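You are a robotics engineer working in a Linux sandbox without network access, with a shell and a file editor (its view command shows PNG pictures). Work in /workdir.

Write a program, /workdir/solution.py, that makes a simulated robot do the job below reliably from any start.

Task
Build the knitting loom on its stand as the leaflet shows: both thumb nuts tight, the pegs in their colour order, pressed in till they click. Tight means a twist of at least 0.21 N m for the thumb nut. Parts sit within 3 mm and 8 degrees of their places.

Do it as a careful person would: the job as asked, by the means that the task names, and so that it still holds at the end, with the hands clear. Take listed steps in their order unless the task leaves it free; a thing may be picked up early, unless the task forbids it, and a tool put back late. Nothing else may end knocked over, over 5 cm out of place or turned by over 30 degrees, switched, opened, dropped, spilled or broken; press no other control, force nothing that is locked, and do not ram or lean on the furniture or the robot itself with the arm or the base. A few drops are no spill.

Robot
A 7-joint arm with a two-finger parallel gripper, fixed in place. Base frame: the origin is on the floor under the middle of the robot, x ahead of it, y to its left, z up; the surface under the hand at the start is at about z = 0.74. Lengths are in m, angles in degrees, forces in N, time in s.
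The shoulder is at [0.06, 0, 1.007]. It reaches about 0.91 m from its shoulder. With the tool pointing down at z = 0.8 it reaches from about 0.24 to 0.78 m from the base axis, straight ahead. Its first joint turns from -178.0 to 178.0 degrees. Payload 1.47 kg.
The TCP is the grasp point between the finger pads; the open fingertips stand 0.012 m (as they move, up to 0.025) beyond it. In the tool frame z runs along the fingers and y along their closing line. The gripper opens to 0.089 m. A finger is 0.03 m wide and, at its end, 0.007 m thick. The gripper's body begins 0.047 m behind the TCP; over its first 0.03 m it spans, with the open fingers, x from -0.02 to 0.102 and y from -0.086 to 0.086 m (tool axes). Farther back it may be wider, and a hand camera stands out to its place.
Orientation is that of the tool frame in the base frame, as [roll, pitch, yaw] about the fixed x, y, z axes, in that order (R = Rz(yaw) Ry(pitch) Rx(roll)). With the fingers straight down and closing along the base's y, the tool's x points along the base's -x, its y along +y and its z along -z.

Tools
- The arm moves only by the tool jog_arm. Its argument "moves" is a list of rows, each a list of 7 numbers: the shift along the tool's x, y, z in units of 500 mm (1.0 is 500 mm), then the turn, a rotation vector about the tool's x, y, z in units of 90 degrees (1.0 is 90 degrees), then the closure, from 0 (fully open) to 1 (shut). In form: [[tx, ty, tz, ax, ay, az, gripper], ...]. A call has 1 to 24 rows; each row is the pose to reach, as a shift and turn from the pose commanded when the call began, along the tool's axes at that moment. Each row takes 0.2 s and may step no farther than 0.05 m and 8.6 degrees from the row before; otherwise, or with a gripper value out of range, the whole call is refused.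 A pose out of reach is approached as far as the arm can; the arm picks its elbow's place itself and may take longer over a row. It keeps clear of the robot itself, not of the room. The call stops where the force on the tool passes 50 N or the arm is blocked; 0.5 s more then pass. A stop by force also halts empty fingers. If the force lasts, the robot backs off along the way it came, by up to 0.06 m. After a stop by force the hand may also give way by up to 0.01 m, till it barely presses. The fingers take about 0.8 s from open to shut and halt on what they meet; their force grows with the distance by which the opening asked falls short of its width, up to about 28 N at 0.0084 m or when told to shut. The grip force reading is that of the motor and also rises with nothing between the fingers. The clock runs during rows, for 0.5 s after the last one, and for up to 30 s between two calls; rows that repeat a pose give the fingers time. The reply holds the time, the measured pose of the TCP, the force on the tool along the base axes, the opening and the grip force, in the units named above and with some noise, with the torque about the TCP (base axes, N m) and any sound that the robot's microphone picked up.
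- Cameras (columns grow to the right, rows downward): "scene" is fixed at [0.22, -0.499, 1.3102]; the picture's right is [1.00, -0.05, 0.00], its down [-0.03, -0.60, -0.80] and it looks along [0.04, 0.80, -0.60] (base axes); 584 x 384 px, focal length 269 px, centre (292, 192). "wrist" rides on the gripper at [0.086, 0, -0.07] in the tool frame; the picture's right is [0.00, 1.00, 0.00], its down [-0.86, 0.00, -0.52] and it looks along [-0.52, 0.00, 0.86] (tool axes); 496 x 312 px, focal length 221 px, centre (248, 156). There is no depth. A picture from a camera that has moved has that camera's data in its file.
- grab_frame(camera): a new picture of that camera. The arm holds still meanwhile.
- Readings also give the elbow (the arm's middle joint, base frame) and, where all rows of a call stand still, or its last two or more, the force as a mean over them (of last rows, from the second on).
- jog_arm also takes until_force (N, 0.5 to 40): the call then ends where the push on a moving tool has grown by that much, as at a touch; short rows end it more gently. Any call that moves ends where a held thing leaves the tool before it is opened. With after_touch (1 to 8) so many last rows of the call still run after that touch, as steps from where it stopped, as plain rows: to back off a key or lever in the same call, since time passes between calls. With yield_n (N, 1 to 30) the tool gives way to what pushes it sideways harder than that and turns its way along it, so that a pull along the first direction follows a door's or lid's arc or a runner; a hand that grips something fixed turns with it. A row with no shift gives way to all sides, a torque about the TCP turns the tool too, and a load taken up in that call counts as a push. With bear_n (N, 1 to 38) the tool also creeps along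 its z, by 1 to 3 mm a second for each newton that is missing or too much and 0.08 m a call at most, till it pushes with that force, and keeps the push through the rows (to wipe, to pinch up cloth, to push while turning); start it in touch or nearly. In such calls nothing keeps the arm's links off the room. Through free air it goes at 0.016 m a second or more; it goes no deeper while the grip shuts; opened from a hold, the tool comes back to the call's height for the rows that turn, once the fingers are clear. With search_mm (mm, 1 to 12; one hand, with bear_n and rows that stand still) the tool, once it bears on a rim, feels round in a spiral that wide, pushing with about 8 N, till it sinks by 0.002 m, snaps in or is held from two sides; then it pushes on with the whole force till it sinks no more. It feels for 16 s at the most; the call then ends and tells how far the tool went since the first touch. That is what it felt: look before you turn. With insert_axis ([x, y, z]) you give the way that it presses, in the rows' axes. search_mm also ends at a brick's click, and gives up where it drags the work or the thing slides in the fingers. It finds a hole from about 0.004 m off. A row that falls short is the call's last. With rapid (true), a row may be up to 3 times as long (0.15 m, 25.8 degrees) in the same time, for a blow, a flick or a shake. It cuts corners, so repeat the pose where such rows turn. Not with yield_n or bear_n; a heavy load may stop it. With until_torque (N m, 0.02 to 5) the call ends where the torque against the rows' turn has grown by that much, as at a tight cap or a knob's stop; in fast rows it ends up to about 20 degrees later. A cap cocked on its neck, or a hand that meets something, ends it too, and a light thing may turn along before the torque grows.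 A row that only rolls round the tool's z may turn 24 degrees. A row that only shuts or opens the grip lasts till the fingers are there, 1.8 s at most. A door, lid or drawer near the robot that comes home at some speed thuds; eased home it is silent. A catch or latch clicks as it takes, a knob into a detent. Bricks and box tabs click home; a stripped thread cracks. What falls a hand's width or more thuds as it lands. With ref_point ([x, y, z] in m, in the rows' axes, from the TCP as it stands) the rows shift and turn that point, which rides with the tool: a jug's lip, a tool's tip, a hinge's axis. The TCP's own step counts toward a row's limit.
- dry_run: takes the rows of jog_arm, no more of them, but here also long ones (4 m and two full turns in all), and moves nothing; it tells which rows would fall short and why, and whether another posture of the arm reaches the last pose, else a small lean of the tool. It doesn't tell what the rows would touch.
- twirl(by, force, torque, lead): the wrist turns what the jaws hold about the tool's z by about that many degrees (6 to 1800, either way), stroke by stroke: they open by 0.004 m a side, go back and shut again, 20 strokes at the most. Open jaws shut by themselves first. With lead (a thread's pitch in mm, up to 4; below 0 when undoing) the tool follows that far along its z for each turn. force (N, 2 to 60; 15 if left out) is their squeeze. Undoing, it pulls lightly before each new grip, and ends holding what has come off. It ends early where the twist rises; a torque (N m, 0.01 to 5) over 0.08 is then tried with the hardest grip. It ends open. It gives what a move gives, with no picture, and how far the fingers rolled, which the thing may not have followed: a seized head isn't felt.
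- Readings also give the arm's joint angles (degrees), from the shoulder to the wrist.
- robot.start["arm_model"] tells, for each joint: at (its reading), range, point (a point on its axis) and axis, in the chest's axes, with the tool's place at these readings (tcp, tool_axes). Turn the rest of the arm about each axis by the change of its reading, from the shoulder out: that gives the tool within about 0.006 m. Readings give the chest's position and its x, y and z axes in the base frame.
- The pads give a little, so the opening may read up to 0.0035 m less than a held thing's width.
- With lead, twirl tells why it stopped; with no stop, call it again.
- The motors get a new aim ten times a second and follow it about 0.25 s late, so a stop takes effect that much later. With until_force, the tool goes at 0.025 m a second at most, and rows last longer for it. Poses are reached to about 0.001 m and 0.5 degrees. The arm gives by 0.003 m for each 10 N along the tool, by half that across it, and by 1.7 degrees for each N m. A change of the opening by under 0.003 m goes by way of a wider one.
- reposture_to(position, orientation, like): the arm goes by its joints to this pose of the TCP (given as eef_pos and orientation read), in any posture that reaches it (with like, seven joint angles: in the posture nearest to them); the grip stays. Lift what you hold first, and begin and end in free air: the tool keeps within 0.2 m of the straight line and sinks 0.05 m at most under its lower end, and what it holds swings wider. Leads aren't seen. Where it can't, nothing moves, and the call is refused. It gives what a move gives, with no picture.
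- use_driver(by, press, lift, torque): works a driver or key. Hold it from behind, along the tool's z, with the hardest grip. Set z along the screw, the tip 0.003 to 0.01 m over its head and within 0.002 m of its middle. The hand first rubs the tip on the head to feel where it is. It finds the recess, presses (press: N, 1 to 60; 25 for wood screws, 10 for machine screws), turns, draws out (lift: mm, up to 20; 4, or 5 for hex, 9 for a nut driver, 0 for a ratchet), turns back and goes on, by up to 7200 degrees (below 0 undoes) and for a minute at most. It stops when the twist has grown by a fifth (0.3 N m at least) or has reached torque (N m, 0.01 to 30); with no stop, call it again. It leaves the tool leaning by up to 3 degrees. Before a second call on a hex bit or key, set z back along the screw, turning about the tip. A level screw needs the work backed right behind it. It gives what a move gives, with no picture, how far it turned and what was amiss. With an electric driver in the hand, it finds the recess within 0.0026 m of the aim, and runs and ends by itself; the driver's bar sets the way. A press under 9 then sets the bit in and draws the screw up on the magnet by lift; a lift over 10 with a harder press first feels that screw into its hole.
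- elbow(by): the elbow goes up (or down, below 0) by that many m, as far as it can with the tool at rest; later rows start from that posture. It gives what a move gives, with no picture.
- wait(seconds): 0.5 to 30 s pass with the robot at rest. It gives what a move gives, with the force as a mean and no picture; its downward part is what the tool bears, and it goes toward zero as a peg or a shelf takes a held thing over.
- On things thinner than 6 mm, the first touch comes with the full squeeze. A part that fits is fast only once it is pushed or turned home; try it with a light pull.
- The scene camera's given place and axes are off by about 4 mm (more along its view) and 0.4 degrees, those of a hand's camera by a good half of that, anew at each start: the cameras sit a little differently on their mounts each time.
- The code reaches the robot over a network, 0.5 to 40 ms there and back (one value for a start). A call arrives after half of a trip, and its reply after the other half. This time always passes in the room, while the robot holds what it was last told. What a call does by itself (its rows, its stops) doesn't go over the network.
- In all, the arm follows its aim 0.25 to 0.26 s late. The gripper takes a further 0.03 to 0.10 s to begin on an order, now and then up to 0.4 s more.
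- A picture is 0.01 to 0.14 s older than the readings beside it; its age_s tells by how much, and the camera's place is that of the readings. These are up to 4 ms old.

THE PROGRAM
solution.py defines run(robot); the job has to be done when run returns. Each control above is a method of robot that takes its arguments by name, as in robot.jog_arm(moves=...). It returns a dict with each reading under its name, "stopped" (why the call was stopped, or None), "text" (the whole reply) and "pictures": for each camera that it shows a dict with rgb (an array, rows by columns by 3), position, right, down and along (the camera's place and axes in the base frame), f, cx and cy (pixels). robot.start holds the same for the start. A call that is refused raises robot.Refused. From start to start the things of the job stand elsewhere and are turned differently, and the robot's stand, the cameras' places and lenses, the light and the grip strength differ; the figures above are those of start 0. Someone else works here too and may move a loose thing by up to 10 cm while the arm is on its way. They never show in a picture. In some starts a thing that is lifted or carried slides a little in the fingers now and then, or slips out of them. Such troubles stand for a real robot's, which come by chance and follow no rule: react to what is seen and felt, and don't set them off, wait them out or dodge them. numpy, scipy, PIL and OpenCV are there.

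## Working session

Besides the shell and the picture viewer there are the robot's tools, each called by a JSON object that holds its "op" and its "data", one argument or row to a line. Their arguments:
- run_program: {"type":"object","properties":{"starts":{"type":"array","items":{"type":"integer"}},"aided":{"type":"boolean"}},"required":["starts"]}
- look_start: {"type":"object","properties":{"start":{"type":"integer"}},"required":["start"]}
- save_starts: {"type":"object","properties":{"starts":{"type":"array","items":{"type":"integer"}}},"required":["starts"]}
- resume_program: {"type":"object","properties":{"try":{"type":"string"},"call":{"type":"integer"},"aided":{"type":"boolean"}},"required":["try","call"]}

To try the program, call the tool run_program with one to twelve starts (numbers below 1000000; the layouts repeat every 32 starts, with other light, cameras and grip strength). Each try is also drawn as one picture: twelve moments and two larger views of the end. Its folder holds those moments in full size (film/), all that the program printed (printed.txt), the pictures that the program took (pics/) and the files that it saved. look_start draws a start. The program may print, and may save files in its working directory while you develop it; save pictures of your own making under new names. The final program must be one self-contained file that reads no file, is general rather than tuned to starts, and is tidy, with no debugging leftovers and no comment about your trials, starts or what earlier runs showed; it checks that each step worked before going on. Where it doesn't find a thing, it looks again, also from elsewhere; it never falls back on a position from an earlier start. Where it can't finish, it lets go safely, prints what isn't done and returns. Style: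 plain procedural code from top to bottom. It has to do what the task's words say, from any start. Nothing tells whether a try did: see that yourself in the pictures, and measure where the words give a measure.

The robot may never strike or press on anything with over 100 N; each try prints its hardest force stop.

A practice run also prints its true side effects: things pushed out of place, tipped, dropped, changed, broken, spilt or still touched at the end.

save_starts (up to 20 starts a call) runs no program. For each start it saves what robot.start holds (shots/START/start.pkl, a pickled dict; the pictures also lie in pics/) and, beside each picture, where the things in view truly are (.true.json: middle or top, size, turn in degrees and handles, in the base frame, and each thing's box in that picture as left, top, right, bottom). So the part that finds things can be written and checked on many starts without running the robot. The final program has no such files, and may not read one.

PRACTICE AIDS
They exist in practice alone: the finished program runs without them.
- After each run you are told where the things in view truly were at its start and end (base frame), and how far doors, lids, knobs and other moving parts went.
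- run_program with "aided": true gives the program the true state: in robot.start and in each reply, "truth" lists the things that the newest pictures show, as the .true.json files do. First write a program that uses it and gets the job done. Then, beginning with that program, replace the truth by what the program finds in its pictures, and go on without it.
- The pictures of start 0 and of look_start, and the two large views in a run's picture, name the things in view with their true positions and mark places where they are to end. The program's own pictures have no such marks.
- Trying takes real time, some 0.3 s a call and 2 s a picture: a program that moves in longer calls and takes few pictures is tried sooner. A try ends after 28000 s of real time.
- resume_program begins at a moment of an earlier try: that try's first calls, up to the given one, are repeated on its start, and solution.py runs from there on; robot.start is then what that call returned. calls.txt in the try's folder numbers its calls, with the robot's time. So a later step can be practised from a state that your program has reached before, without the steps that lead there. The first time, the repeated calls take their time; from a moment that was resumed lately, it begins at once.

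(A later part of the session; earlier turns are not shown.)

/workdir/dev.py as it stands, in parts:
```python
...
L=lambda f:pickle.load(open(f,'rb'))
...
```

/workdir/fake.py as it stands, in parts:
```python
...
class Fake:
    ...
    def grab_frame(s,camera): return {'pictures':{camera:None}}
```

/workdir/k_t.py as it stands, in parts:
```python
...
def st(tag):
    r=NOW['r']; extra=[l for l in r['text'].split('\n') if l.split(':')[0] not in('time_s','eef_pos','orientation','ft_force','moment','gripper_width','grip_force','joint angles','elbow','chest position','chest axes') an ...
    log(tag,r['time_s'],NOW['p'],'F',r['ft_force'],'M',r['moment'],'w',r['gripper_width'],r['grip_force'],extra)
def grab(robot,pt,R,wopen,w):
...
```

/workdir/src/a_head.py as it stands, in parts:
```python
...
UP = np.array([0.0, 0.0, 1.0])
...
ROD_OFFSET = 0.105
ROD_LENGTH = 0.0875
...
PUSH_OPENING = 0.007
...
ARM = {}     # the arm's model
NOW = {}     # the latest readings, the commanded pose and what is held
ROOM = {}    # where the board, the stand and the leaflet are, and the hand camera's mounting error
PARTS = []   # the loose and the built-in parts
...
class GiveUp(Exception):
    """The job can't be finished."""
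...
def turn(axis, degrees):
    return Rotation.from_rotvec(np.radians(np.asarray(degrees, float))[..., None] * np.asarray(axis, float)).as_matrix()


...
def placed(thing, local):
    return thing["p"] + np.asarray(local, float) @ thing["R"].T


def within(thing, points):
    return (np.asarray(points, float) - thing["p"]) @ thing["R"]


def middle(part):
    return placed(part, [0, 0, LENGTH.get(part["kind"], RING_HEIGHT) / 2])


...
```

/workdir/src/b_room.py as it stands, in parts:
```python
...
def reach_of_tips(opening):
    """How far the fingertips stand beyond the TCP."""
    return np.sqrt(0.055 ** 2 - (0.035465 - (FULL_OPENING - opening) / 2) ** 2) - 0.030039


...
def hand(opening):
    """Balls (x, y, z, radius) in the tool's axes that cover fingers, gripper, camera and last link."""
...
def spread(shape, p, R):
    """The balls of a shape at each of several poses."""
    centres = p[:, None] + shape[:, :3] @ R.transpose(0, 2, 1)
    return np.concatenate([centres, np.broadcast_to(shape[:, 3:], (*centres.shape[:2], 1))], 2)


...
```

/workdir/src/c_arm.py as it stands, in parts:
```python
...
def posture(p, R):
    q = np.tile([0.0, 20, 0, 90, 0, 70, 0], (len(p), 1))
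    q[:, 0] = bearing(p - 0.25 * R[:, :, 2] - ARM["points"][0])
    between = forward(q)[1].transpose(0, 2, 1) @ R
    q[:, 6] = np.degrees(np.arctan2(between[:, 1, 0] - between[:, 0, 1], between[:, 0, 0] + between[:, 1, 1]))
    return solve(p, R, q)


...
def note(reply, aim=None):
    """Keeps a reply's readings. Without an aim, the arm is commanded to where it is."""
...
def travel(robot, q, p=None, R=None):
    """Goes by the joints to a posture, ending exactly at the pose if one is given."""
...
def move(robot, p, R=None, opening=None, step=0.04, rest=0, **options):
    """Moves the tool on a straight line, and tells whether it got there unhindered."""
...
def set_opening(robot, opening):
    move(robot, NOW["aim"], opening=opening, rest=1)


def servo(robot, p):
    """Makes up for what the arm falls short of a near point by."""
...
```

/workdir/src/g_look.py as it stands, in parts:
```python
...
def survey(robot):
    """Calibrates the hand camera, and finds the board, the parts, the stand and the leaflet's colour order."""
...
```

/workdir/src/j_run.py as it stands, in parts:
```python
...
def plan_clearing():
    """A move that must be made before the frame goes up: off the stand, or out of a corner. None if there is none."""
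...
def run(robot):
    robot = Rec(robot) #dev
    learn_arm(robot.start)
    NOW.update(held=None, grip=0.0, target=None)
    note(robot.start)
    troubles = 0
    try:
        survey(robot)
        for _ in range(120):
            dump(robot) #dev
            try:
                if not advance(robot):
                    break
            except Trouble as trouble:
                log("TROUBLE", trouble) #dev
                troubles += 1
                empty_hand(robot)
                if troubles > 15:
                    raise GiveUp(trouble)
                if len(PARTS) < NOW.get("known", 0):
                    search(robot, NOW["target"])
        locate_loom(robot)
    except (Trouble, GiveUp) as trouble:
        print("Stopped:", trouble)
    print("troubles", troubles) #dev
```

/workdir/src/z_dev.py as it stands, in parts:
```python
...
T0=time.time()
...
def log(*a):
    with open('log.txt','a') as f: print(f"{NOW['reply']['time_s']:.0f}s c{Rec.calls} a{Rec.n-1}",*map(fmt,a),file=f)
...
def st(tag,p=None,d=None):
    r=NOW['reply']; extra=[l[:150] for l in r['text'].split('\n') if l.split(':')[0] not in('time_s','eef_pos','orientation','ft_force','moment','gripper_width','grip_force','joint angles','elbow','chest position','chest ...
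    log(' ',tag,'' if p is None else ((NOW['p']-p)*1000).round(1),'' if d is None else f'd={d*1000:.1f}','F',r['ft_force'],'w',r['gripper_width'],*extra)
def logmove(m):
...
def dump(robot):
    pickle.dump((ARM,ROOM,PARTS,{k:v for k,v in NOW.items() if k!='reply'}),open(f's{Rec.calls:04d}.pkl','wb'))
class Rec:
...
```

```bash
cd /workdir && ls runs/019_start73 | head -20; sed -n 60,90p runs/019_start73/calls.txt | cut -c1-260; cat dev.py | head -80
```

```text
a00.pkl
a01.pkl
a02.pkl
a03.pkl
a04.pkl
a05.pkl
a06.pkl
a07.pkl
a08.pkl
a09.pkl
a10.pkl
a100.pkl
a101.pkl
a102.pkl
a103.pkl
a104.pkl
a105.pkl
a106.pkl
a107.pkl
a108.pkl
60 87.8 s reposture_to
61 88.8 s wait
62 88.8 s grab_frame
63 99.1 s jog_arm
64 101.5 s reposture_to
65 102.5 s wait
66 102.5 s grab_frame
67 104.8 s jog_arm
68 105.5 s jog_arm
69 106.2 s jog_arm
70 106.9 s jog_arm
71 107.6 s jog_arm
72 109.5 s jog_arm
73 110.2 s jog_arm
74 110.9 s jog_arm
75 111.6 s jog_arm
76 112.3 s jog_arm
77 113.3 s jog_arm
78 114.0 s jog_arm
79 114.9 s jog_arm
80 116.0 s jog_arm
81 118.4 s reposture_to
82 119.4 s wait
83 119.4 s grab_frame
84 122.1 s reposture_to
85 123.1 s wait
86 123.1 s grab_frame
87 133.8 s jog_arm
88 135.6 s reposture_to
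89 136.6 s wait
90 136.6 s grab_frame
import sys,pickle,glob,time,json
import numpy as np, cv2
np.set_printoptions(suppress=True,linewidth=200,precision=4)
for f in sorted(glob.glob('/workdir/src/[a-y]_*.py')): exec(compile(open(f).read(),f,'exec'))
L=lambda f:pickle.load(open(f,'rb'))
def bgr(a): return np.clip(a,0,255).astype(np.uint8)[...,::-1].copy()
def tile(ims,cols,name='/workdir/v/a.png',s=1):
    ims=list(ims)
    while len(ims)%cols: ims.append(ims[0]*0)
    o=np.vstack([np.hstack(ims[k:k+cols]) for k in range(0,len(ims),cols)])
    cv2.imwrite(name,o if s==1 else cv2.resize(o,None,fx=s,fy=s,interpolation=cv2.INTER_AREA if s<1 else cv2.INTER_CUBIC))
def load(folder):
    st=L(folder+'/start.pkl'); learn_arm(st); sc=as_view(st['pictures']['scene']); s=find_stand_roughly(sc); PARTS.clear()
    ROOM.clear(); ROOM.update({'stand':s,'board':{'p':placed(s,[0,-0.05,-STAND_TOP]),'R':s['R']},'scene camera':sc['position'],'mount':np.zeros(6)}); ROOM['page']=page_at(-0.012,0.183,0,0.02)
    NOW.update(held=None); views=[]; T={}
    for f in sorted(glob.glob(folder+'/a*.pkl')):
        d=L(f); NOW.update(d['now']); v=as_view(d['c']); v['open']=1-shadow(v,spread(carried(),NOW['p'][None],NOW['R'][None])[0]).astype(np.float32); views.append(v)
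        for t in d['truth'] or []:
            T[t['name'],tuple(np.round(t['centre'],3))]=t
    out=[]
    for t in T.values():
        if not any(o['name']==t['name'] and np.linalg.norm(np.subtract(o['centre'],t['centre']))<.005 for o in out): out.append(t)
    return views,out
SETS=sorted(glob.glob('/workdir/runs/016_start*'))
CLEAN=sorted(glob.glob('/workdir/runs/017_start*'))
def ready(f):
    V,T=load(f); r=calibrate(V); return [remounted(v,ROOM['mount']) for v in V],T,r
def tpose(t):
    n=t['name']; kind='peg' if 'peg' in n else 'nut' if 'nut' in n else 'sleeve' if 'sleeve' in n else 'ring' if 'ring' in n else None
    return kind,(n.split()[0] if kind=='peg' else 'yellow' if kind=='nut' else 'wood')
def compare(T,verbose=False):
    out=[];E=[]
    for t in T:
        kind,col=tpose(t)
        if kind is None: continue
        c=[p for p in PARTS if p['kind']==kind and p['colour']==col]
        p=min(c,key=lambda p:np.linalg.norm(middle(p)-t['centre']),default=None)
        if p is None or np.linalg.norm(middle(p)-t['centre'])>.01: out.append(f'MISS {col} {kind} {t["centre"]} {t["tilt"]}'); continue
        e=(middle(p)-t['centre'])*1000; tl=angle(p['R'][:,2],UP); dt=tl-t['tilt']
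        if kind=='sleeve': dt=min(tl,180-tl)-min(t['tilt'],180-t['tilt'])
        E.append([*e,dt])
        if verbose or np.abs(e).max()>2.6 or abs(dt)>4: out.append(f'{col} {kind} e{e.round(1)} tilt {tl:.0f}/{t["tilt"]}'+(f' yaw {(bearing(p["R"][:,0])-t["yaw"]+90)%180-90:.1f}' if kind=='ring' else ''))
    return out,np.array(E)
def full(f):
    V,T=load(f); calibrate(V); balance_white(V); return [prepared(v) for v in V],T
def overlay(v,things,s=2):
    im=cv2.resize(bgr(v['rgb']),None,fx=s,fy=s,interpolation=cv2.INTER_CUBIC); v2=dict(v,f=v['f']*s,centre=(v['centre']+.5)*s-.5)
    for t in things:
        m=(silhouette(v2,t,(0,0),im.shape[1::-1])>.5).astype(np.uint8)
        cv2.drawContours(im,cv2.findContours(cv2.dilate(m,np.ones((3,3))),cv2.RETR_LIST,cv2.CHAIN_APPROX_NONE)[0],-1,(0,255,0),1)
    return im
def crops(V,P,things,colour,n=4,half=.03,px=200):
    vs=[v for v in V if shows(v,np.array([P]))[0]]; vs.sort(key=lambda v:np.linalg.norm(v['position']-P)); out=[]
    for v in vs[:n]:
        k=px/(2*half*v['f']/((P-v['position'])@v['axes'][2])); c=project(v,P)
        M=np.array([[k,0,px/2-k*c[0]],[0,k,px/2-k*c[1]]]); w=lambda x:cv2.warpAffine(x,M,(px,px),flags=cv2.INTER_CUBIC)
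        im=bgr(w(v['rgb'])); m=bgr(np.dstack([w(v['masks'][colour])*255]*3)); v2=dict(v,f=v['f']*k,centre=M@[*v['centre'],1])
        for t in things:
            s=(silhouette(v2,t,(0,0),(px,px))>.5).astype(np.uint8)
            cv2.drawContours(m,cv2.findContours(s,cv2.RETR_LIST,cv2.CHAIN_APPROX_NONE)[0],-1,(0,0,255),1)
        out+=[im,m]
    return out+[np.zeros((px,px,3),np.uint8)]*(2*n-len(out))
def cached(f):
    import os; g=f+'/found.pkl'; V,T=full(f)
    if os.path.exists(g): PARTS[:]=L(g)
    else: find_ring(V); find_parts(V); pickle.dump(PARTS,open(g,'wb'))
    return V,T
```

View /workdir/runs/019_start73/film.png

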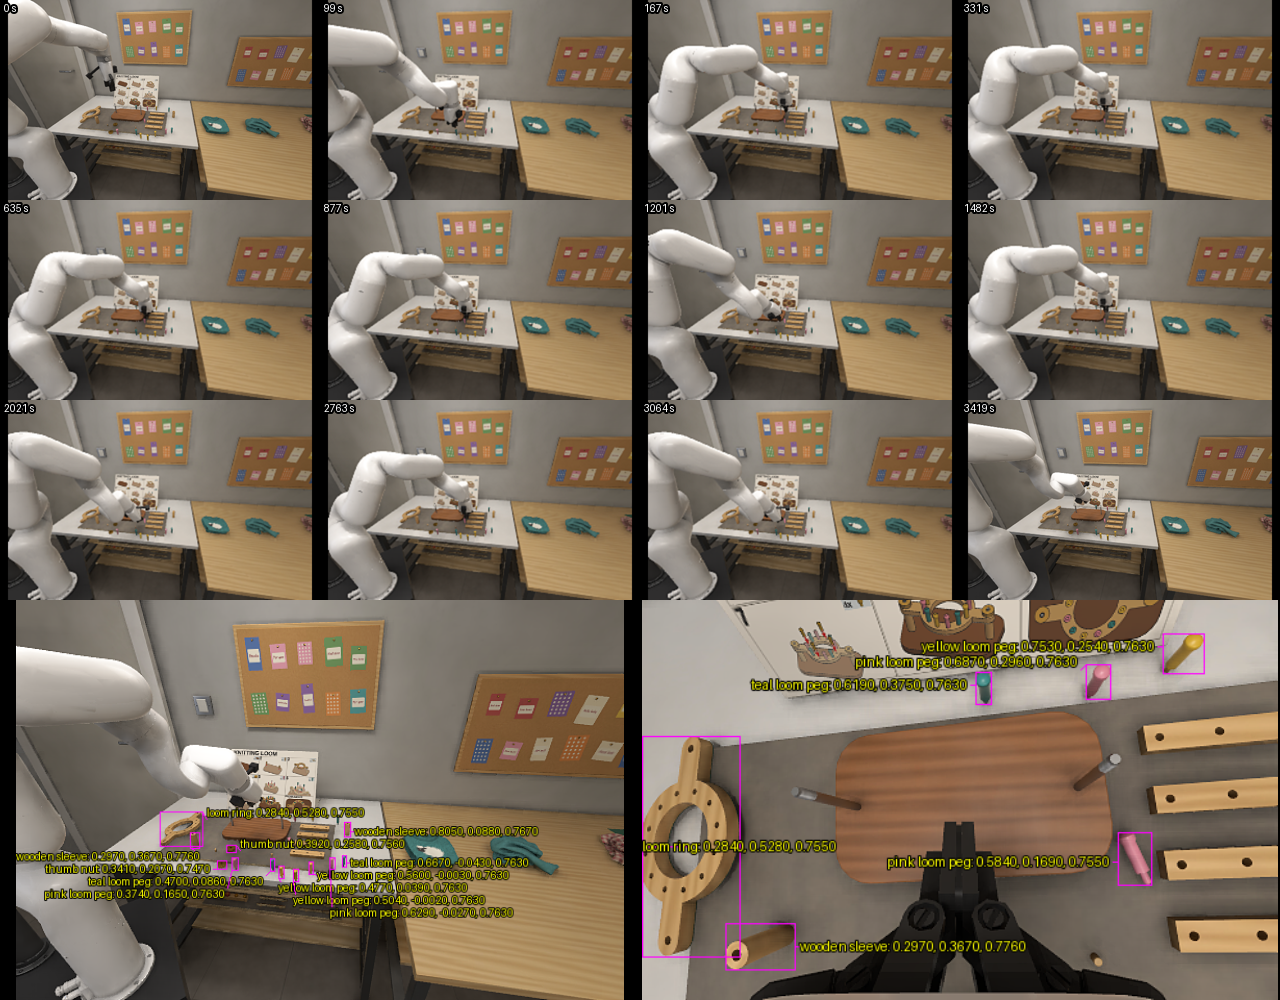

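```bash
cd /workdir && cat > t19.py <<'E'
from dev import *
A,R_,P,N=L('runs/019_start73/s0062.pkl'); ARM.update(A); ROOM.update(R_); PARTS[:]=P; NOW.update(N)
print(ROOM['board']['p'],ROOM['mount']*1000,within(ROOM['board'],ROOM['stand']['p']))
d=L('runs/019_start73/a20.pkl')
for t in d['truth']: print(t['name'],t['centre'],t.get('tilt'),t.get('size'))
for p in PARTS: print(p['colour'],p['kind'],middle(p))
m=plan_clearing(); print(m['p'],m['R'],within(ROOM['board'],m['p']))
sh=spread(hand(PUSH_OPENING),m['p'][None],m['R'][None])[0]; k=np.argsort(sh[:,2]-sh[:,3])[:16]; print(within(ROOM['board'],sh[k,:3]))
E
OMP_NUM_THREADS=1 python3 t19.py; ls runs/019_start73/film | head -20
```

```text
[0.4861 0.284  0.7397] [ 0.7461  3.9706 -2.7557  2.3112  0.4578  0.5275] [0.002  0.0497 0.0268]
loom ring [0.283, 0.527, 0.755] 7 [0.239, 0.139, 0.014]
wooden sleeve [0.296, 0.367, 0.776] 0 [0.02, 0.02, 0.055]
wooden sleeve [0.805, 0.088, 0.767] 0 [0.02, 0.02, 0.055]
thumb nut [0.341, 0.207, 0.747] 0 [0.028, 0.028, 0.014]
thumb nut [0.391, 0.258, 0.756] 0 [0.028, 0.028, 0.014]
pink loom peg [0.583, 0.168, 0.755] 87 [0.014, 0.014, 0.047]
teal loom peg [0.47, 0.086, 0.763] 0 [0.014, 0.014, 0.047]
yellow loom peg [0.477, 0.039, 0.763] 0 [0.014, 0.014, 0.047]
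pink loom peg [0.374, 0.165, 0.763] 0 [0.014, 0.014, 0.047]
yellow loom peg [0.504, -0.002, 0.763] 0 [0.014, 0.014, 0.047]
yellow loom peg [0.56, -0.003, 0.763] 0 [0.014, 0.014, 0.047]
pink loom peg [0.629, -0.027, 0.763] 0 [0.014, 0.014, 0.047]
teal loom peg [0.667, -0.043, 0.763] 0 [0.014, 0.014, 0.047]
loom project board [0.486, 0.281, 0.751] 0 [0.62, 0.28, 0.022]
loom stand [0.522, 0.317, 0.801] 0 [0.26, 0.15, 0.105]
loom leaflet [0.691, 0.486, 0.873] 0 [0.42, 0.193, 0.265]
wood ring [0.2839 0.5285 0.7547]
pink peg [0.584  0.17   0.7554]
pink peg [ 0.6298 -0.0259  0.7632]
pink peg [0.3747 0.1657 0.7632]
pink peg [0.6886 0.2971 0.7632]
teal peg [0.8259 0.1679 0.7632]
wood sleeve [0.8058 0.0886 0.7672]
wood sleeve [0.2971 0.3687 0.7762]
yellow peg [ 0.5046 -0.0011  0.7632]
yellow peg [ 0.5608 -0.0015  0.7632]
yellow peg [0.4778 0.04   0.7632]
yellow nut [0.3415 0.2086 0.7467]
yellow peg [0.7544 0.2552 0.7632]
yellow nut [0.3915 0.2599 0.7557]
teal peg [0.471  0.087  0.7632]
teal peg [0.6206 0.3762 0.7632]
teal peg [ 0.6678 -0.0426  0.7632]
[0.6152 0.194  0.7768] [[ 0.7007  0.7066  0.0985]
 [ 0.6997 -0.7076  0.0983]
 [ 0.1392  0.     -0.9903]] [0.1549 0.0277 0.037 ]
[[0.1584 0.0163 0.0105]
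 [0.1656 0.0163 0.0105]
 [0.1442 0.0163 0.0105]
 [0.1514 0.0163 0.0105]
 [0.1442 0.0213 0.0112]
 [0.1514 0.0213 0.0112]
 [0.1584 0.0213 0.0112]
 [0.1656 0.0213 0.0112]
 [0.1621 0.0189 0.0149]
 [0.1477 0.0189 0.0149]
 [0.1442 0.0262 0.0119]
 [0.1514 0.0262 0.0119]
 [0.1656 0.0262 0.0119]
 [0.1584 0.0262 0.0119]
 [0.1477 0.0248 0.0157]
 [0.1621 0.0248 0.0157]]
00_0s.png
01_99s.png
02_167s.png
03_331s.png
04_635s.png
05_877s.png
06_1201s.png
07_1482s.png
08_2021s.png
09_2763s.png
10_3064s.png
11_3419s.png
```

```bash
cd /workdir && cat > solution.py <<'E'
import numpy as np, pickle
def run(robot):
    print(robot.start['text'][:700])
    print(list(robot.start))
    r=robot.wait(seconds=1); print(r['ft_force'],r['moment'],r['eef_pos'])
    r=robot.grab_frame(camera='wrist')
    r=robot.grab_frame(camera='scene')
E
```

```text
(no output)
```

{"op": "resume_program", "data": {
  "try": "runs/019_start73",
  "call": 76
}}

```text
start 73: the program ran to its end; ended at 114 s after 3 calls; force stops 0; side effects: loom board is still touched; loom stand is still touched; picture: runs/020_start73/film.png
truly, at the start (base frame, m): loom ring middle [0.283, 0.527, 0.755], turned 43.0 degrees; wooden sleeve middle [0.296, 0.367, 0.776], turned -121.0 degrees; wooden sleeve middle [0.805, 0.088, 0.767], turned -101.0 degrees; thumb nut middle [0.341, 0.207, 0.747], turned -59.0 degrees; thumb nut middle [0.391, 0.258, 0.756], turned 162.0 degrees; pink loom peg middle [0.583, 0.168, 0.755], turned -15.0 degrees; teal loom peg middle [0.47, 0.086, 0.763], turned -134.0 degrees; yellow loom peg middle [0.477, 0.039, 0.763], turned -152.0 degrees; pink loom peg middle [0.374, 0.165, 0.763], turned -33.0 degrees; teal loom peg middle [0.824, 0.167, 0.763], turned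 -81.0 degrees; yellow loom peg middle [0.504, -0.002, 0.763], turned 111.0 degrees; pink loom peg middle [0.687, 0.296, 0.763], turned -18.0 degrees; teal loom peg middle [0.619, 0.375, 0.763], turned 102.0 degrees; yellow loom peg middle [0.56, -0.003, 0.763], turned -108.0 degrees; pink loom peg middle [0.629, -0.027, 0.763], turned -92.0 degrees; teal loom peg middle [0.667, -0.043, 0.763], turned -47.0 degrees
truly, at the end (base frame, m): loom ring middle [0.283, 0.527, 0.755], turned 43.0 degrees; wooden sleeve middle [0.296, 0.367, 0.776], turned -120.0 degrees; wooden sleeve middle [0.805, 0.088, 0.767], turned -101.0 degrees; thumb nut middle [0.341, 0.207, 0.747], turned -59.0 degrees; thumb nut middle [0.391, 0.258, 0.756], turned 163.0 degrees; pink loom peg middle [0.583, 0.168, 0.755], turned -15.0 degrees; teal loom peg middle [0.47, 0.086, 0.763], turned -134.0 degrees; yellow loom peg middle [0.477, 0.039, 0.763], turned -152.0 degrees; pink loom peg middle [0.374, 0.165, 0.763], turned -33.0 degrees; yellow loom peg middle [0.504, -0.002, 0.763], turned 111.0 degrees; yellow loom peg middle [0.56, -0.003, 0.763], turned -108.0 degrees; pink loom peg middle [0.629, -0.027, 0.763], turned -92.0 degrees; teal loom peg middle [0.667, -0.043, 0.763], turned -47.0 degrees; loom project board middle [0.487, 0.281, 0.751], turned -45.0 degrees; loom stand middle [0.522, 0.317, 0.801], turned -45.0 degrees; loom leaflet middle [0.691, 0.486, 0.873], turned -45.0 degrees
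time_s: 112.5
eef_pos: [0.6165, 0.194, 0.7789]
orientation: [179.3, -8.3, 44.8]
ft_force: [-4.0, -2.1, 12.7]
moment: [-0.13, -0.04, -0.05]
gripper_width: 0.0071
grip_force: 0.0
joint angles: [16.5, 32.6, 2.2, 107.4, 3.4, 32.4, -29.3]
elbow: [0.2536, 0.0603, 1.2262]
joints allow a turn about the tool's z of: [240.0, -180.0]
chest position: [-0.0002, -0.0001, 1.0069]
chest axes: [[1.0, 0.0, 0.0004], [0.0, 1.0, 0.0001], [-0.0004, -0.0001, 1.0]]
['stopped', 'text', 'time_s', 'eef_pos', 'orientation', 'ft_force', 'moment', 'gripper_width', 'grip_force', 'joint angles', 'elbow', "joints allow a turn about the tool's z of", 'chest position', 'chest axes', 'pictures', 'arm_model']
[-5.3, -1.5, 12.7] [-0.14, -0.04, -0.05] [0.6166, 0.194, 0.7789]
```

```bash
cd /workdir && cat >> src/z_dev.py <<'E'
STATE=None; MAXREAL=2400; MAXTROUBLE=3; EXPERIMENT=None
def begin(robot):
    if STATE is None: survey(robot)
    else:
        import base64
        A,R_,P,N=pickle.loads(base64.b64decode(STATE)); ARM.update(A); ROOM.update(R_); PARTS[:]=P; NOW.update(N); note(robot.start,(NOW['aim'],NOW['aim axes'])); Rec.calls=CALL0
    if EXPERIMENT:
        EXPERIMENT(robot); raise GiveUp('experiment over')
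def limits(troubles):
    if time.time()-T0>MAXREAL: raise GiveUp('dev time limit')
    if troubles>MAXTROUBLE: raise GiveUp('dev trouble limit')
E
python3 - <<'E'
import re
s=open('/workdir/src/j_run.py').read()
s=s.replace("        survey(robot)\n","        begin(robot) #dev survey(robot)\n").replace("            dump(robot) #dev\n","            dump(robot); limits(troubles) #dev\n")
open('/workdir/src/j_run.py','w').write(s)
s=open('/workdir/src/z_dev.py').read()
s=s.replace("'F',r['ft_force'],","'F',r['ft_force'],'M',r['moment'],")
open('/workdir/src/z_dev.py','w').write(s)
E
cat > mk.py <<'E'
# mk.py [state.pkl] [exp.py] [NAME=value ...] : builds the dev solution.py
import sys,glob,base64,ast,re
s=''.join(open(f).read() for f in sorted(glob.glob('/workdir/src/*.py')))
for a in sys.argv[1:]:
    if a.endswith('.pkl'): s+='STATE=%r\nCALL0=%d\n'%(base64.b64encode(open(a,'rb').read()).decode(),int(a[-8:-4]))
    elif a.endswith('.py'): s+=open(a).read()+'\nEXPERIMENT=experiment\n'
    else: s+=a+'\n'
ast.parse(s); open('/workdir/solution.py','w').write(s)
E
cat > e1.py <<'E'
def experiment(robot):
    st_=ROOM['stand']; top=placed(st_,[-ROD_OFFSET,0,ROD_LENGTH])
    R=st_['R']@turn(UP,90)@turn([1,0,0],180)
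    set_opening(robot,0.02)
    p=top+0.05*UP; q,ok=posture(p[None],R[None]); travel(robot,q[0],p,R)
    tip=reach_of_tips(0.02)
    def probe(x,y,s0):
        p=top-R@[x,y,0]
        move(robot,np.r_[NOW['aim'][:2],top[2]+tip-s0+0.004])
        move(robot,p+(tip-s0+0.004)*UP); servo(robot,p+(tip-s0+0.004)*UP)
        free=move(robot,NOW['aim']-(0.082-s0+.004)*UP,step=0.004,until_force=2)
        l=within({'p':NOW['p'],'R':NOW['R']},top)
        log('probe',x*1000,y*1000,'free' if free else 'hit','x %.1f t %.1f s %.1f'%(l[0]*1000,(abs(l[1])-.01)*1000,(tip-l[2])*1000),(np.array(NOW['reply']['ft_force'])@R).round(1))
    for t in (0.004,0.012,0.014,0.016,0.019,0.022,0.026,0.030,0.034,0.038,0.042,0.048):
        probe(0,0.01+t,0)
    for x,t in ((0.012,.016),(0.012,.026),(0.017,.004),(0.020,.004),(0.022,.004),(0.025,.004),(0.017,.016),(0.02,.016),(0.015,.034),(-0.020,.004),(-0.026,-.01),(-0.04,-.01),(0.03,-.01),(0.06,-.01)):
        probe(x,0.01+t,0)
    move(robot,np.r_[NOW['aim'][:2],top[2]+0.06])
E
python3 mk.py runs/019_start73/s0062.pkl e1.py
```

```text
(no output)
```

{"op": "resume_program", "data": {
  "try": "runs/019_start73",
  "call": 62
}}

```text
start 73: the program ran to its end; ended at 263 s after 132 calls; force stops 0; side effects: none; picture: runs/021_start73/film.png
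truly, at the start (base frame, m): loom ring middle [0.283, 0.527, 0.755], turned 43.0 degrees; wooden sleeve middle [0.296, 0.367, 0.776], turned -121.0 degrees; wooden sleeve middle [0.805, 0.088, 0.767], turned -101.0 degrees; thumb nut middle [0.341, 0.207, 0.747], turned -59.0 degrees; thumb nut middle [0.391, 0.258, 0.756], turned 162.0 degrees; pink loom peg middle [0.583, 0.168, 0.755], turned -15.0 degrees; teal loom peg middle [0.47, 0.086, 0.763], turned -134.0 degrees; yellow loom peg middle [0.477, 0.039, 0.763], turned -152.0 degrees; pink loom peg middle [0.374, 0.165, 0.763], turned -33.0 degrees; teal loom peg middle [0.824, 0.167, 0.763], turned -81.0 degrees; yellow loom peg middle [0.504, -0.002, 0.763], turned 111.0 degrees; pink loom peg middle [0.687, 0.296, 0.763], turned -18.0 degrees; teal loom peg middle [0.619, 0.375, 0.763], turned 102.0 degrees; yellow loom peg middle [0.56, -0.003, 0.763], turned -108.0 degrees; pink loom peg middle [0.629, -0.027, 0.763], turned -92.0 degrees; teal loom peg middle [0.667, -0.043, 0.763], turned -47.0 degrees
truly, at the end (base frame, m): loom ring middle [0.283, 0.527, 0.755], turned 43.0 degrees; wooden sleeve middle [0.296, 0.367, 0.776], turned -121.0 degrees; wooden sleeve middle [0.805, 0.088, 0.767], turned -101.0 degrees; thumb nut middle [0.341, 0.207, 0.747], turned -59.0 degrees; thumb nut middle [0.391, 0.258, 0.756], turned 162.0 degrees; pink loom peg middle [0.583, 0.168, 0.755], turned -15.0 degrees; teal loom peg middle [0.47, 0.086, 0.763], turned -134.0 degrees; yellow loom peg middle [0.477, 0.039, 0.763], turned -152.0 degrees; pink loom peg middle [0.374, 0.165, 0.763], turned -33.0 degrees; yellow loom peg middle [0.504, -0.002, 0.763], turned 111.0 degrees; yellow loom peg middle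 [0.56, -0.003, 0.763], turned -108.0 degrees; pink loom peg middle [0.629, -0.027, 0.763], turned -92.0 degrees; teal loom peg middle [0.667, -0.043, 0.763], turned -47.0 degrees; loom stand middle [0.522, 0.318, 0.801], turned -46.0 degrees; loom project board middle [0.487, 0.281, 0.751], turned -45.0 degrees; loom leaflet middle [0.691, 0.486, 0.873], turned -45.0 degrees
Stopped: experiment over
troubles 0
```

```bash
cd /workdir; cat runs/021*/log.txt
```

```text
98s c69 a-1 probe 0 14.00 hit x 0.2 t 4.8 s -0.5 [-0.8 -0.7 -0.4]
102s c74 a-1 probe 0 22.00 hit x 0.4 t 11.2 s 7.4 [-0.6 -0.4 -0. ]
106s c78 a-1 probe 0 24.00 hit x -1.2 t 14.0 s 7.6 [ 0.4  0.6 -0.2]
113s c85 a-1 probe 0 26.00 hit x -0.1 t 17.4 s 8.4 [ 0.8 -0.4  0.2]
120s c91 a-1 probe 0 29.00 hit x -1.1 t 21.0 s 44.1 [ 0.3 -1.3  0. ]
127s c97 a-1 probe 0 32.00 hit x 0.5 t 23.6 s 46.8 [-1.1 -2.3 -1.1]
134s c102 a-1 probe 0 36.00 hit x -1.5 t 26.8 s 49.9 [ 0.4 -0.2  0.1]
139s c105 a-1 probe 0 40.00 hit x 0.5 t 30.2 s 55.0 [-0.7 -0.4 -0. ]
146s c110 a-1 probe 0 44.00 hit x 0.3 t 30.6 s 55.2 [-0.2  0.2 -1.5]
153s c114 a-1 probe 0 48.00 hit x -1.3 t 37.7 s 57.9 [-1.  -0.6  0.2]
159s c118 a-1 probe 0 52.00 hit x 0.3 t 42.7 s 60.1 [-1.1 -0.4 -0.7]
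168s c125 a-1 probe 0 58.00 hit x -0.6 t 48.5 s 62.7 [-0.8 -0.4  0.2]
174s c132 a-1 probe 12.00 26.00 hit x 12.5 t 15.3 s 12.0 [ 0.4 -0.2 -0.6]
183s c139 a-1 probe 12.00 36.00 hit x 13.3 t 26.7 s 53.1 [-1.4 -0.7  0.9]
190s c146 a-1 probe 17.00 14.00 hit x 16.7 t 2.3 s -0.3 [-1.1 -0.6 -0.8]
194s c151 a-1 probe 20.00 14.00 hit x 19.6 t 4.5 s 0.6 [-0.3  0.3 -1.5]
201s c155 a-1 probe 22.00 14.00 hit x 20.2 t 4.8 s 71.6 [ 0.1  0.4 -0.3]
209s c160 a-1 probe 25.00 14.00 hit x 24.7 t 1.4 s 71.7 [-0.4  0.8 -1.1]
215s c166 a-1 probe 17.00 26.00 hit x 16.5 t 13.8 s 40.9 [0.3 0.3 0.3]
222s c169 a-1 probe 20.00 26.00 hit x 17.6 t 18.3 s 71.4 [-1.5  1.1 -1.1]
228s c172 a-1 probe 15.00 44.00 hit x 16.1 t 33.0 s 71.8 [-0.6  0.6 -0.5]
232s c176 a-1 probe -20.00 14.00 hit x -19.6 t 6.0 s 6.6 [ 0.4 -0.2 -0.6]
240s c181 a-1 probe -26.00 0.00 free x -26.7 t -9.6 s 82.2 [-0.  -0.4  0.1]
248s c185 a-1 probe -40.00 0.00 free x -41.2 t -9.8 s 82.5 [ 0.   0.7 -0.2]
255s c189 a-1 probe 30.00 0.00 hit x 28.9 t -8.8 s 71.5 [-1.1  1.  -0.9]
262s c193 a-1 probe 60.00 0.00 free x 60.3 t -9.4 s 81.4 [-0.4  0.6 -0. ]
```

```bash
cd /workdir && cat > e1.py <<'E'
def experiment(robot):
    st_=ROOM['stand']; top=placed(st_,[-ROD_OFFSET,0,ROD_LENGTH])
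    set_opening(robot,0.02)
    tip=reach_of_tips(0.02)
    def probe(R,x,y,s0,s1,fine):
        p=top-R@[x,y,0]
        move(robot,np.r_[NOW['aim'][:2],max(NOW['aim'][2],top[2]+tip-s0)])
        move(robot,p+(tip-s0)*UP,R)
        if fine: servo(robot,p+(tip-s0)*UP)
        free=move(robot,NOW['aim']-(s1-s0)*UP,step=0.003 if fine else 0.005,until_force=3)
        l=within({'p':NOW['p'],'R':NOW['R']},top); r=NOW['reply']
        log('probe',round(x*1000),round(y*1000),'free' if free else 'hit','x %.1f y %.1f t %.1f s %.1f'%(l[0]*1000,l[1]*1000,(abs(l[1])-.01)*1000,(tip-l[2])*1000),(np.array(r['ft_force'])@R).round(1))
    def go(yaw):
        R=st_['R']@turn(UP,yaw)@turn([1,0,0],180)
        move(robot,np.r_[NOW['aim'][:2],max(NOW['aim'][2],top[2]+0.05)])
        p=top+0.05*UP-0.03*st_['R'][:,0]; q,ok=posture(p[None],R[None]); travel(robot,q[0],p,R); return R
    R=go(90)
    for x,t in ((0,.019),(0,.0175),(0,.016),(0,.0145),(0,.013),(0,.0115),(.008,.016),(.013,.014),(.016,.012),(-.008,.016),(-.013,.014)):
        probe(R,x,0.01+t,-0.004,0.05,True)
    for x,y in ((0,.066),(0,.074),(0,.082),(.022,.050),(.022,.06),(.022,.07),(.035,.06),(.035,.048),(-.022,.05),(-.022,.06),(-.03,.05)):
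        probe(R,x,y,0.045,0.102,False)
    R=go(20)
    for x,y in ((.036,0),(.045,0),(.055,0),(.065,0),(.075,0),(.085,0),(.095,0),(.105,0),(.115,0),(.095,.02),(.095,.03),(.075,.02),(.075,.03),(.055,.02),(.055,.03),(.045,.02),(.045,.035),(.033,.02),(.033,.035)):
        probe(R,x,y,0.06,0.102,False)
    R=go(150)
    for x,y in ((-.045,0),(-.055,0),(-.045,.025),(-.036,.035)):
        probe(R,x,y,0.06,0.102,False)
    move(robot,np.r_[NOW['aim'][:2],top[2]+0.06])
E
python3 mk.py runs/019_start73/s0062.pkl e1.py
```

```text
(no output)
```

{"op": "resume_program", "data": {
  "try": "runs/019_start73",
  "call": 62
}}

```text
start 73: the program ran to its end; ended at 307 s after 166 calls; force stops 0; side effects: none; picture: runs/022_start73/film.png
truly, at the start (base frame, m): loom ring middle [0.283, 0.527, 0.755], turned 43.0 degrees; wooden sleeve middle [0.296, 0.367, 0.776], turned -121.0 degrees; wooden sleeve middle [0.805, 0.088, 0.767], turned -101.0 degrees; thumb nut middle [0.341, 0.207, 0.747], turned -59.0 degrees; thumb nut middle [0.391, 0.258, 0.756], turned 162.0 degrees; pink loom peg middle [0.583, 0.168, 0.755], turned -15.0 degrees; teal loom peg middle [0.47, 0.086, 0.763], turned -134.0 degrees; yellow loom peg middle [0.477, 0.039, 0.763], turned -152.0 degrees; pink loom peg middle [0.374, 0.165, 0.763], turned -33.0 degrees; teal loom peg middle [0.824, 0.167, 0.763], turned -81.0 degrees; yellow loom peg middle [0.504, -0.002, 0.763], turned 111.0 degrees; pink loom peg middle [0.687, 0.296, 0.763], turned -18.0 degrees; teal loom peg middle [0.619, 0.375, 0.763], turned 102.0 degrees; yellow loom peg middle [0.56, -0.003, 0.763], turned -108.0 degrees; pink loom peg middle [0.629, -0.027, 0.763], turned -92.0 degrees;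 teal loom peg middle [0.667, -0.043, 0.763], turned -47.0 degrees
truly, at the end (base frame, m): loom ring middle [0.283, 0.527, 0.755], turned 43.0 degrees; wooden sleeve middle [0.296, 0.367, 0.776], turned -121.0 degrees; wooden sleeve middle [0.805, 0.088, 0.767], turned -101.0 degrees; thumb nut middle [0.341, 0.207, 0.747], turned -59.0 degrees; thumb nut middle [0.391, 0.258, 0.756], turned 162.0 degrees; teal loom peg middle [0.47, 0.086, 0.763], turned -134.0 degrees; yellow loom peg middle [0.477, 0.039, 0.763], turned -152.0 degrees; pink loom peg middle [0.374, 0.165, 0.763], turned -33.0 degrees; teal loom peg middle [0.824, 0.167, 0.763], turned -81.0 degrees; yellow loom peg middle [0.504, -0.002, 0.763], turned 111.0 degrees; pink loom peg middle [0.687, 0.296, 0.763], turned -18.0 degrees; teal loom peg middle [0.619, 0.375, 0.763], turned 102.0 degrees; yellow loom peg middle [0.56, -0.003, 0.763], turned -108.0 degrees; pink loom peg middle [0.629, -0.027, 0.763], turned -92.0 degrees; teal loom peg middle [0.667, -0.043, 0.763], turned -47.0 degrees; yellow loom peg middle [0.753, 0.254, 0.763], turned -3.0 degrees
Stopped: experiment over
troubles 0
```

```bash
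cd /workdir; cut -d' ' -f4- runs/022*/log.txt
```

```text
probe 0 29 hit x -0.0 y 29.6 t 19.6 s 42.9 [ 0.2 -1.1 -0.7]
probe 0 28 hit x -0.8 y 26.9 t 16.9 s 7.9 [ 0.4 -0.8 -0.9]
probe 0 26 hit x -1.6 y 25.8 t 15.8 s 7.7 [-0.3 -0.3 -0.2]
probe 0 24 hit x 2.4 y 24.9 t 14.9 s 7.7 [-0.6 -0.6 -0.2]
probe 0 23 hit x -0.5 y 23.1 t 13.1 s 7.6 [ 0.2  0.9 -0.6]
probe 0 22 hit x 2.0 y 21.3 t 11.3 s 7.7 [-0.1  0.9  0.2]
probe 8 26 hit x 8.1 y 26.7 t 16.7 s 9.2 [-0.6 -0.1 -0.1]
probe 13 24 hit x 12.5 y 24.8 t 14.8 s 12.2 [-1.1 -0.1  0.1]
probe 16 22 hit x 15.3 y 20.9 t 10.9 s 20.4 [ 0.4 -2.5  1.3]
probe -8 26 hit x -9.1 y 26.7 t 16.7 s 14.8 [ 0.1 -0.8  0.6]
probe -13 24 hit x -12.6 y 23.4 t 13.4 s 39.9 [ 0.4 -0.4 -0.2]
probe 0 66 hit x 1.0 y 64.9 t 54.9 s 95.5 [-0.6 -1.6 -0.2]
probe 0 74 free x -1.5 y 75.4 t 65.4 s 102.9 [ 0.1  0.8 -0. ]
probe 0 82 free x -0.6 y 81.2 t 71.2 s 101.9 [-1.  -0.4  0.5]
probe 22 50 hit x 19.7 y 51.1 t 41.1 s 79.3 [-0.2  0.6  1.1]
probe 22 60 free x 23.3 y 58.4 t 48.4 s 102.7 [-0.8  0.6 -0.4]
probe 22 70 free x 23.9 y 70.0 t 60.0 s 102.1 [ 0.7 -0.3  0.2]
probe 35 60 free x 37.9 y 58.8 t 48.8 s 102.6 [-0.1 -0.5 -0.1]
probe 35 48 free x 37.5 y 47.8 t 37.8 s 100.5 [ 0.4 -1.9  0.1]
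probe -22 50 free x -21.0 y 49.6 t 39.6 s 101.9 [ 0.4  0.5 -0.4]
probe -22 60 free x -21.1 y 59.0 t 49.0 s 102.0 [-1.   1.1 -0.4]
probe -30 50 free x -27.9 y 50.1 t 40.1 s 102.8 [ 0.2 -0.5  0.4]
probe 36 0 hit x 35.8 y 0.1 t -9.9 s 86.8 [ 0.1 -0.  -1. ]
probe 45 0 hit x 45.1 y 0.7 t -9.3 s 86.7 [ 0.   0.5 -1.7]
probe 55 0 free x 55.8 y 0.2 t -9.8 s 101.5 [-0.7 -0.6  0.1]
probe 65 0 free x 65.5 y -0.3 t -9.7 s 101.2 [0.3 0.6 1.1]
probe 75 0 hit x 75.1 y -0.0 t -10.0 s 100.6 [ 0.2 -0.1 -1.1]
probe 85 0 hit x 85.2 y -1.2 t -8.8 s 94.5 [-0.6 -0.3 -1.1]
probe 95 0 hit x 96.2 y 0.7 t -9.3 s 90.4 [-0.8  0.5 -1.4]
probe 105 0 hit x 104.2 y -0.1 t -9.9 s 99.9 [0.1 0.5 0.5]
probe 115 0 free x 115.1 y -0.1 t -9.9 s 102.1 [-0.1  0.5  0.2]
probe 95 20 free x 94.6 y 20.3 t 10.3 s 101.3 [ 0.7  1.2 -0.1]
probe 95 30 free x 94.3 y 30.6 t 20.6 s 101.2 [ 0.4  0.8 -0.6]
probe 75 20 free x 74.8 y 20.5 t 10.5 s 100.8 [ 0.4  0.1 -0. ]
probe 75 30 free x 74.1 y 29.1 t 19.1 s 101.3 [ 0.1 -0.4  0. ]
probe 55 20 free x 53.9 y 21.1 t 11.1 s 101.1 [-0.7 -0.3  1. ]
probe 55 30 free x 55.8 y 29.8 t 19.8 s 101.4 [-0.   0.2 -0.2]
probe 45 20 free x 43.9 y 20.8 t 10.8 s 101.7 [-0.1 -0.4 -0.1]
probe 45 35 free x 44.9 y 35.3 t 25.3 s 100.6 [0.3 0.5 0.1]
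probe 33 20 hit x 31.8 y 19.9 t 9.9 s 86.6 [ 0.1  0.4 -0. ]
probe 33 35 hit x 33.3 y 35.3 t 25.3 s 86.7 [-0.1  1.2 -0.9]
probe -45 0 hit x -45.2 y -0.4 t -9.6 s 86.8 [ 0.3 -0.7 -0.2]
probe -55 0 free x -54.5 y 0.3 t -9.7 s 103.1 [-0.3  0.7 -0.3]
probe -45 25 free x -45.5 y 25.0 t 15.0 s 102.6 [-0.4 -0.   0.2]
probe -36 35 free x -35.7 y 35.4 t 25.4 s 101.9 [-0.4 -0.5 -0.4]
```

```bash
cd /workdir && cat t16.py t17.py; ls lay
```

```text
exec(open('dev.py').read())
def setup(n):
    A,R_,P,N=L(f'lay/{n}.pkl'); ARM.update(A); ROOM.clear(); ROOM.update(R_); PARTS[:]=P; NOW.update(N)
def desc(p):
    b=within(ROOM['board'],middle(p)); return f"{p['colour'][0]}{p['kind']}({b[0]:.3f},{b[1]:.3f},{b[2]:.3f} r{np.linalg.norm((p['p']-ARM['points'][0])[:2]):.2f} t{angle(p['R'][:,2],UP):.0f} az{bearing(p['R'][:,2]@ROOM['board']['R']):.0f})"
def why(p):
    H=holds(p['kind']); f=lambda b:min(s['cost'] for s in stances(p,H,b,.005))<np.inf
    return ':'+('T' if f(obstacles(p)) else '-')+('N' if f(obstacles(*loose())) else '-')+('L' if f(obstacles(*PARTS)) else '-')
STEPS=[('sleeve','wood'),('ring','wood'),('nut','yellow'),('peg','pink'),('peg','teal'),('peg','yellow')]
if __name__=='__main__':
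  for n in map(int,sys.argv[1:]):
    setup(n); t0=time.time(); out=[]; bad=[]
    for kind,col in STEPS:
        for k in range(14):
            goals=vacant(loom_places(kind,col))
            goals=[g for g in loom_places(kind,col) if not any(p['built'] and np.linalg.norm(p['p']-g['p'])<.005 and p['kind']==kind for p in PARTS)]
            if not goals or not loose(kind,col): break
            m=plan(loose(kind,col),goals)
            if m is None:
                for p,g in zip(loose(kind,col),goals): bad.append(desc(p)+why(p)); p.update(p=g['p'],R=g['R'],built=True)
                break
            g=m['goal']; h=m['take']['hold']
            out.append(f"{kind[0]}{h['lean']}{'e' if h['width']>.04 or (kind=='nut' and h['width']<.02) else ''}{'n' if m['take']['opening']-h['span']<.007 else ''}"+('' if g['built'] else '>R' if g['entry'] else '>S'))
            m['part'].update(p=g['p'],R=g['R'],built=g['built'])
    print(n,f'{time.time()-t0:.0f}s',' '.join(o for o in out if o[0]!='p'),'BAD' if bad else '',*bad,flush=True)
exec(open('t16.py').read().split("if __name__")[0])
for n in map(int,sys.argv[1:]):
    setup(n); t0=time.time()
    frame=[b for k,c in STEPS[:3] for g in loom_places(k,c) for b in part_solids(g)]
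    for p in loose():
      for it in range(4):
        later=obstacles(*PARTS)+(frame if p['kind'] not in('ring','sleeve') else [])
        if can_take(p,later,WIDE_GAP) or can_take(p,later,NARROW_GAP,True): break
        t=time.time(); m=plan_freeing(p,later)
        if m is None: print(n,desc(p),'NONE'); break
        if 'shift' in m:
            print(n,desc(p),'push',m['part'] is p,(m['shift']@ROOM['board']['R']).round(3),'lean',round(angle(m['R'][:,2],-UP)),within(ROOM['board'],m['p']).round(3),round(m['cost']),f'{time.time()-t:.0f}s',flush=True); break
        print(n,desc(p),'aside',desc(m['part']),desc(m['goal']),f'{time.time()-t:.0f}s'); m['part'].update(p=m['goal']['p'],R=m['goal']['R'])
0.pkl
1.pkl
10.pkl
11.pkl
12.pkl
13.pkl
14.pkl
15.pkl
16.pkl
17.pkl
18.pkl
19.pkl
2.pkl
25.pkl
26.pkl
27.pkl
29.pkl
3.pkl
4.pkl
5.pkl
6.pkl
7.pkl
8.pkl
9.pkl
```

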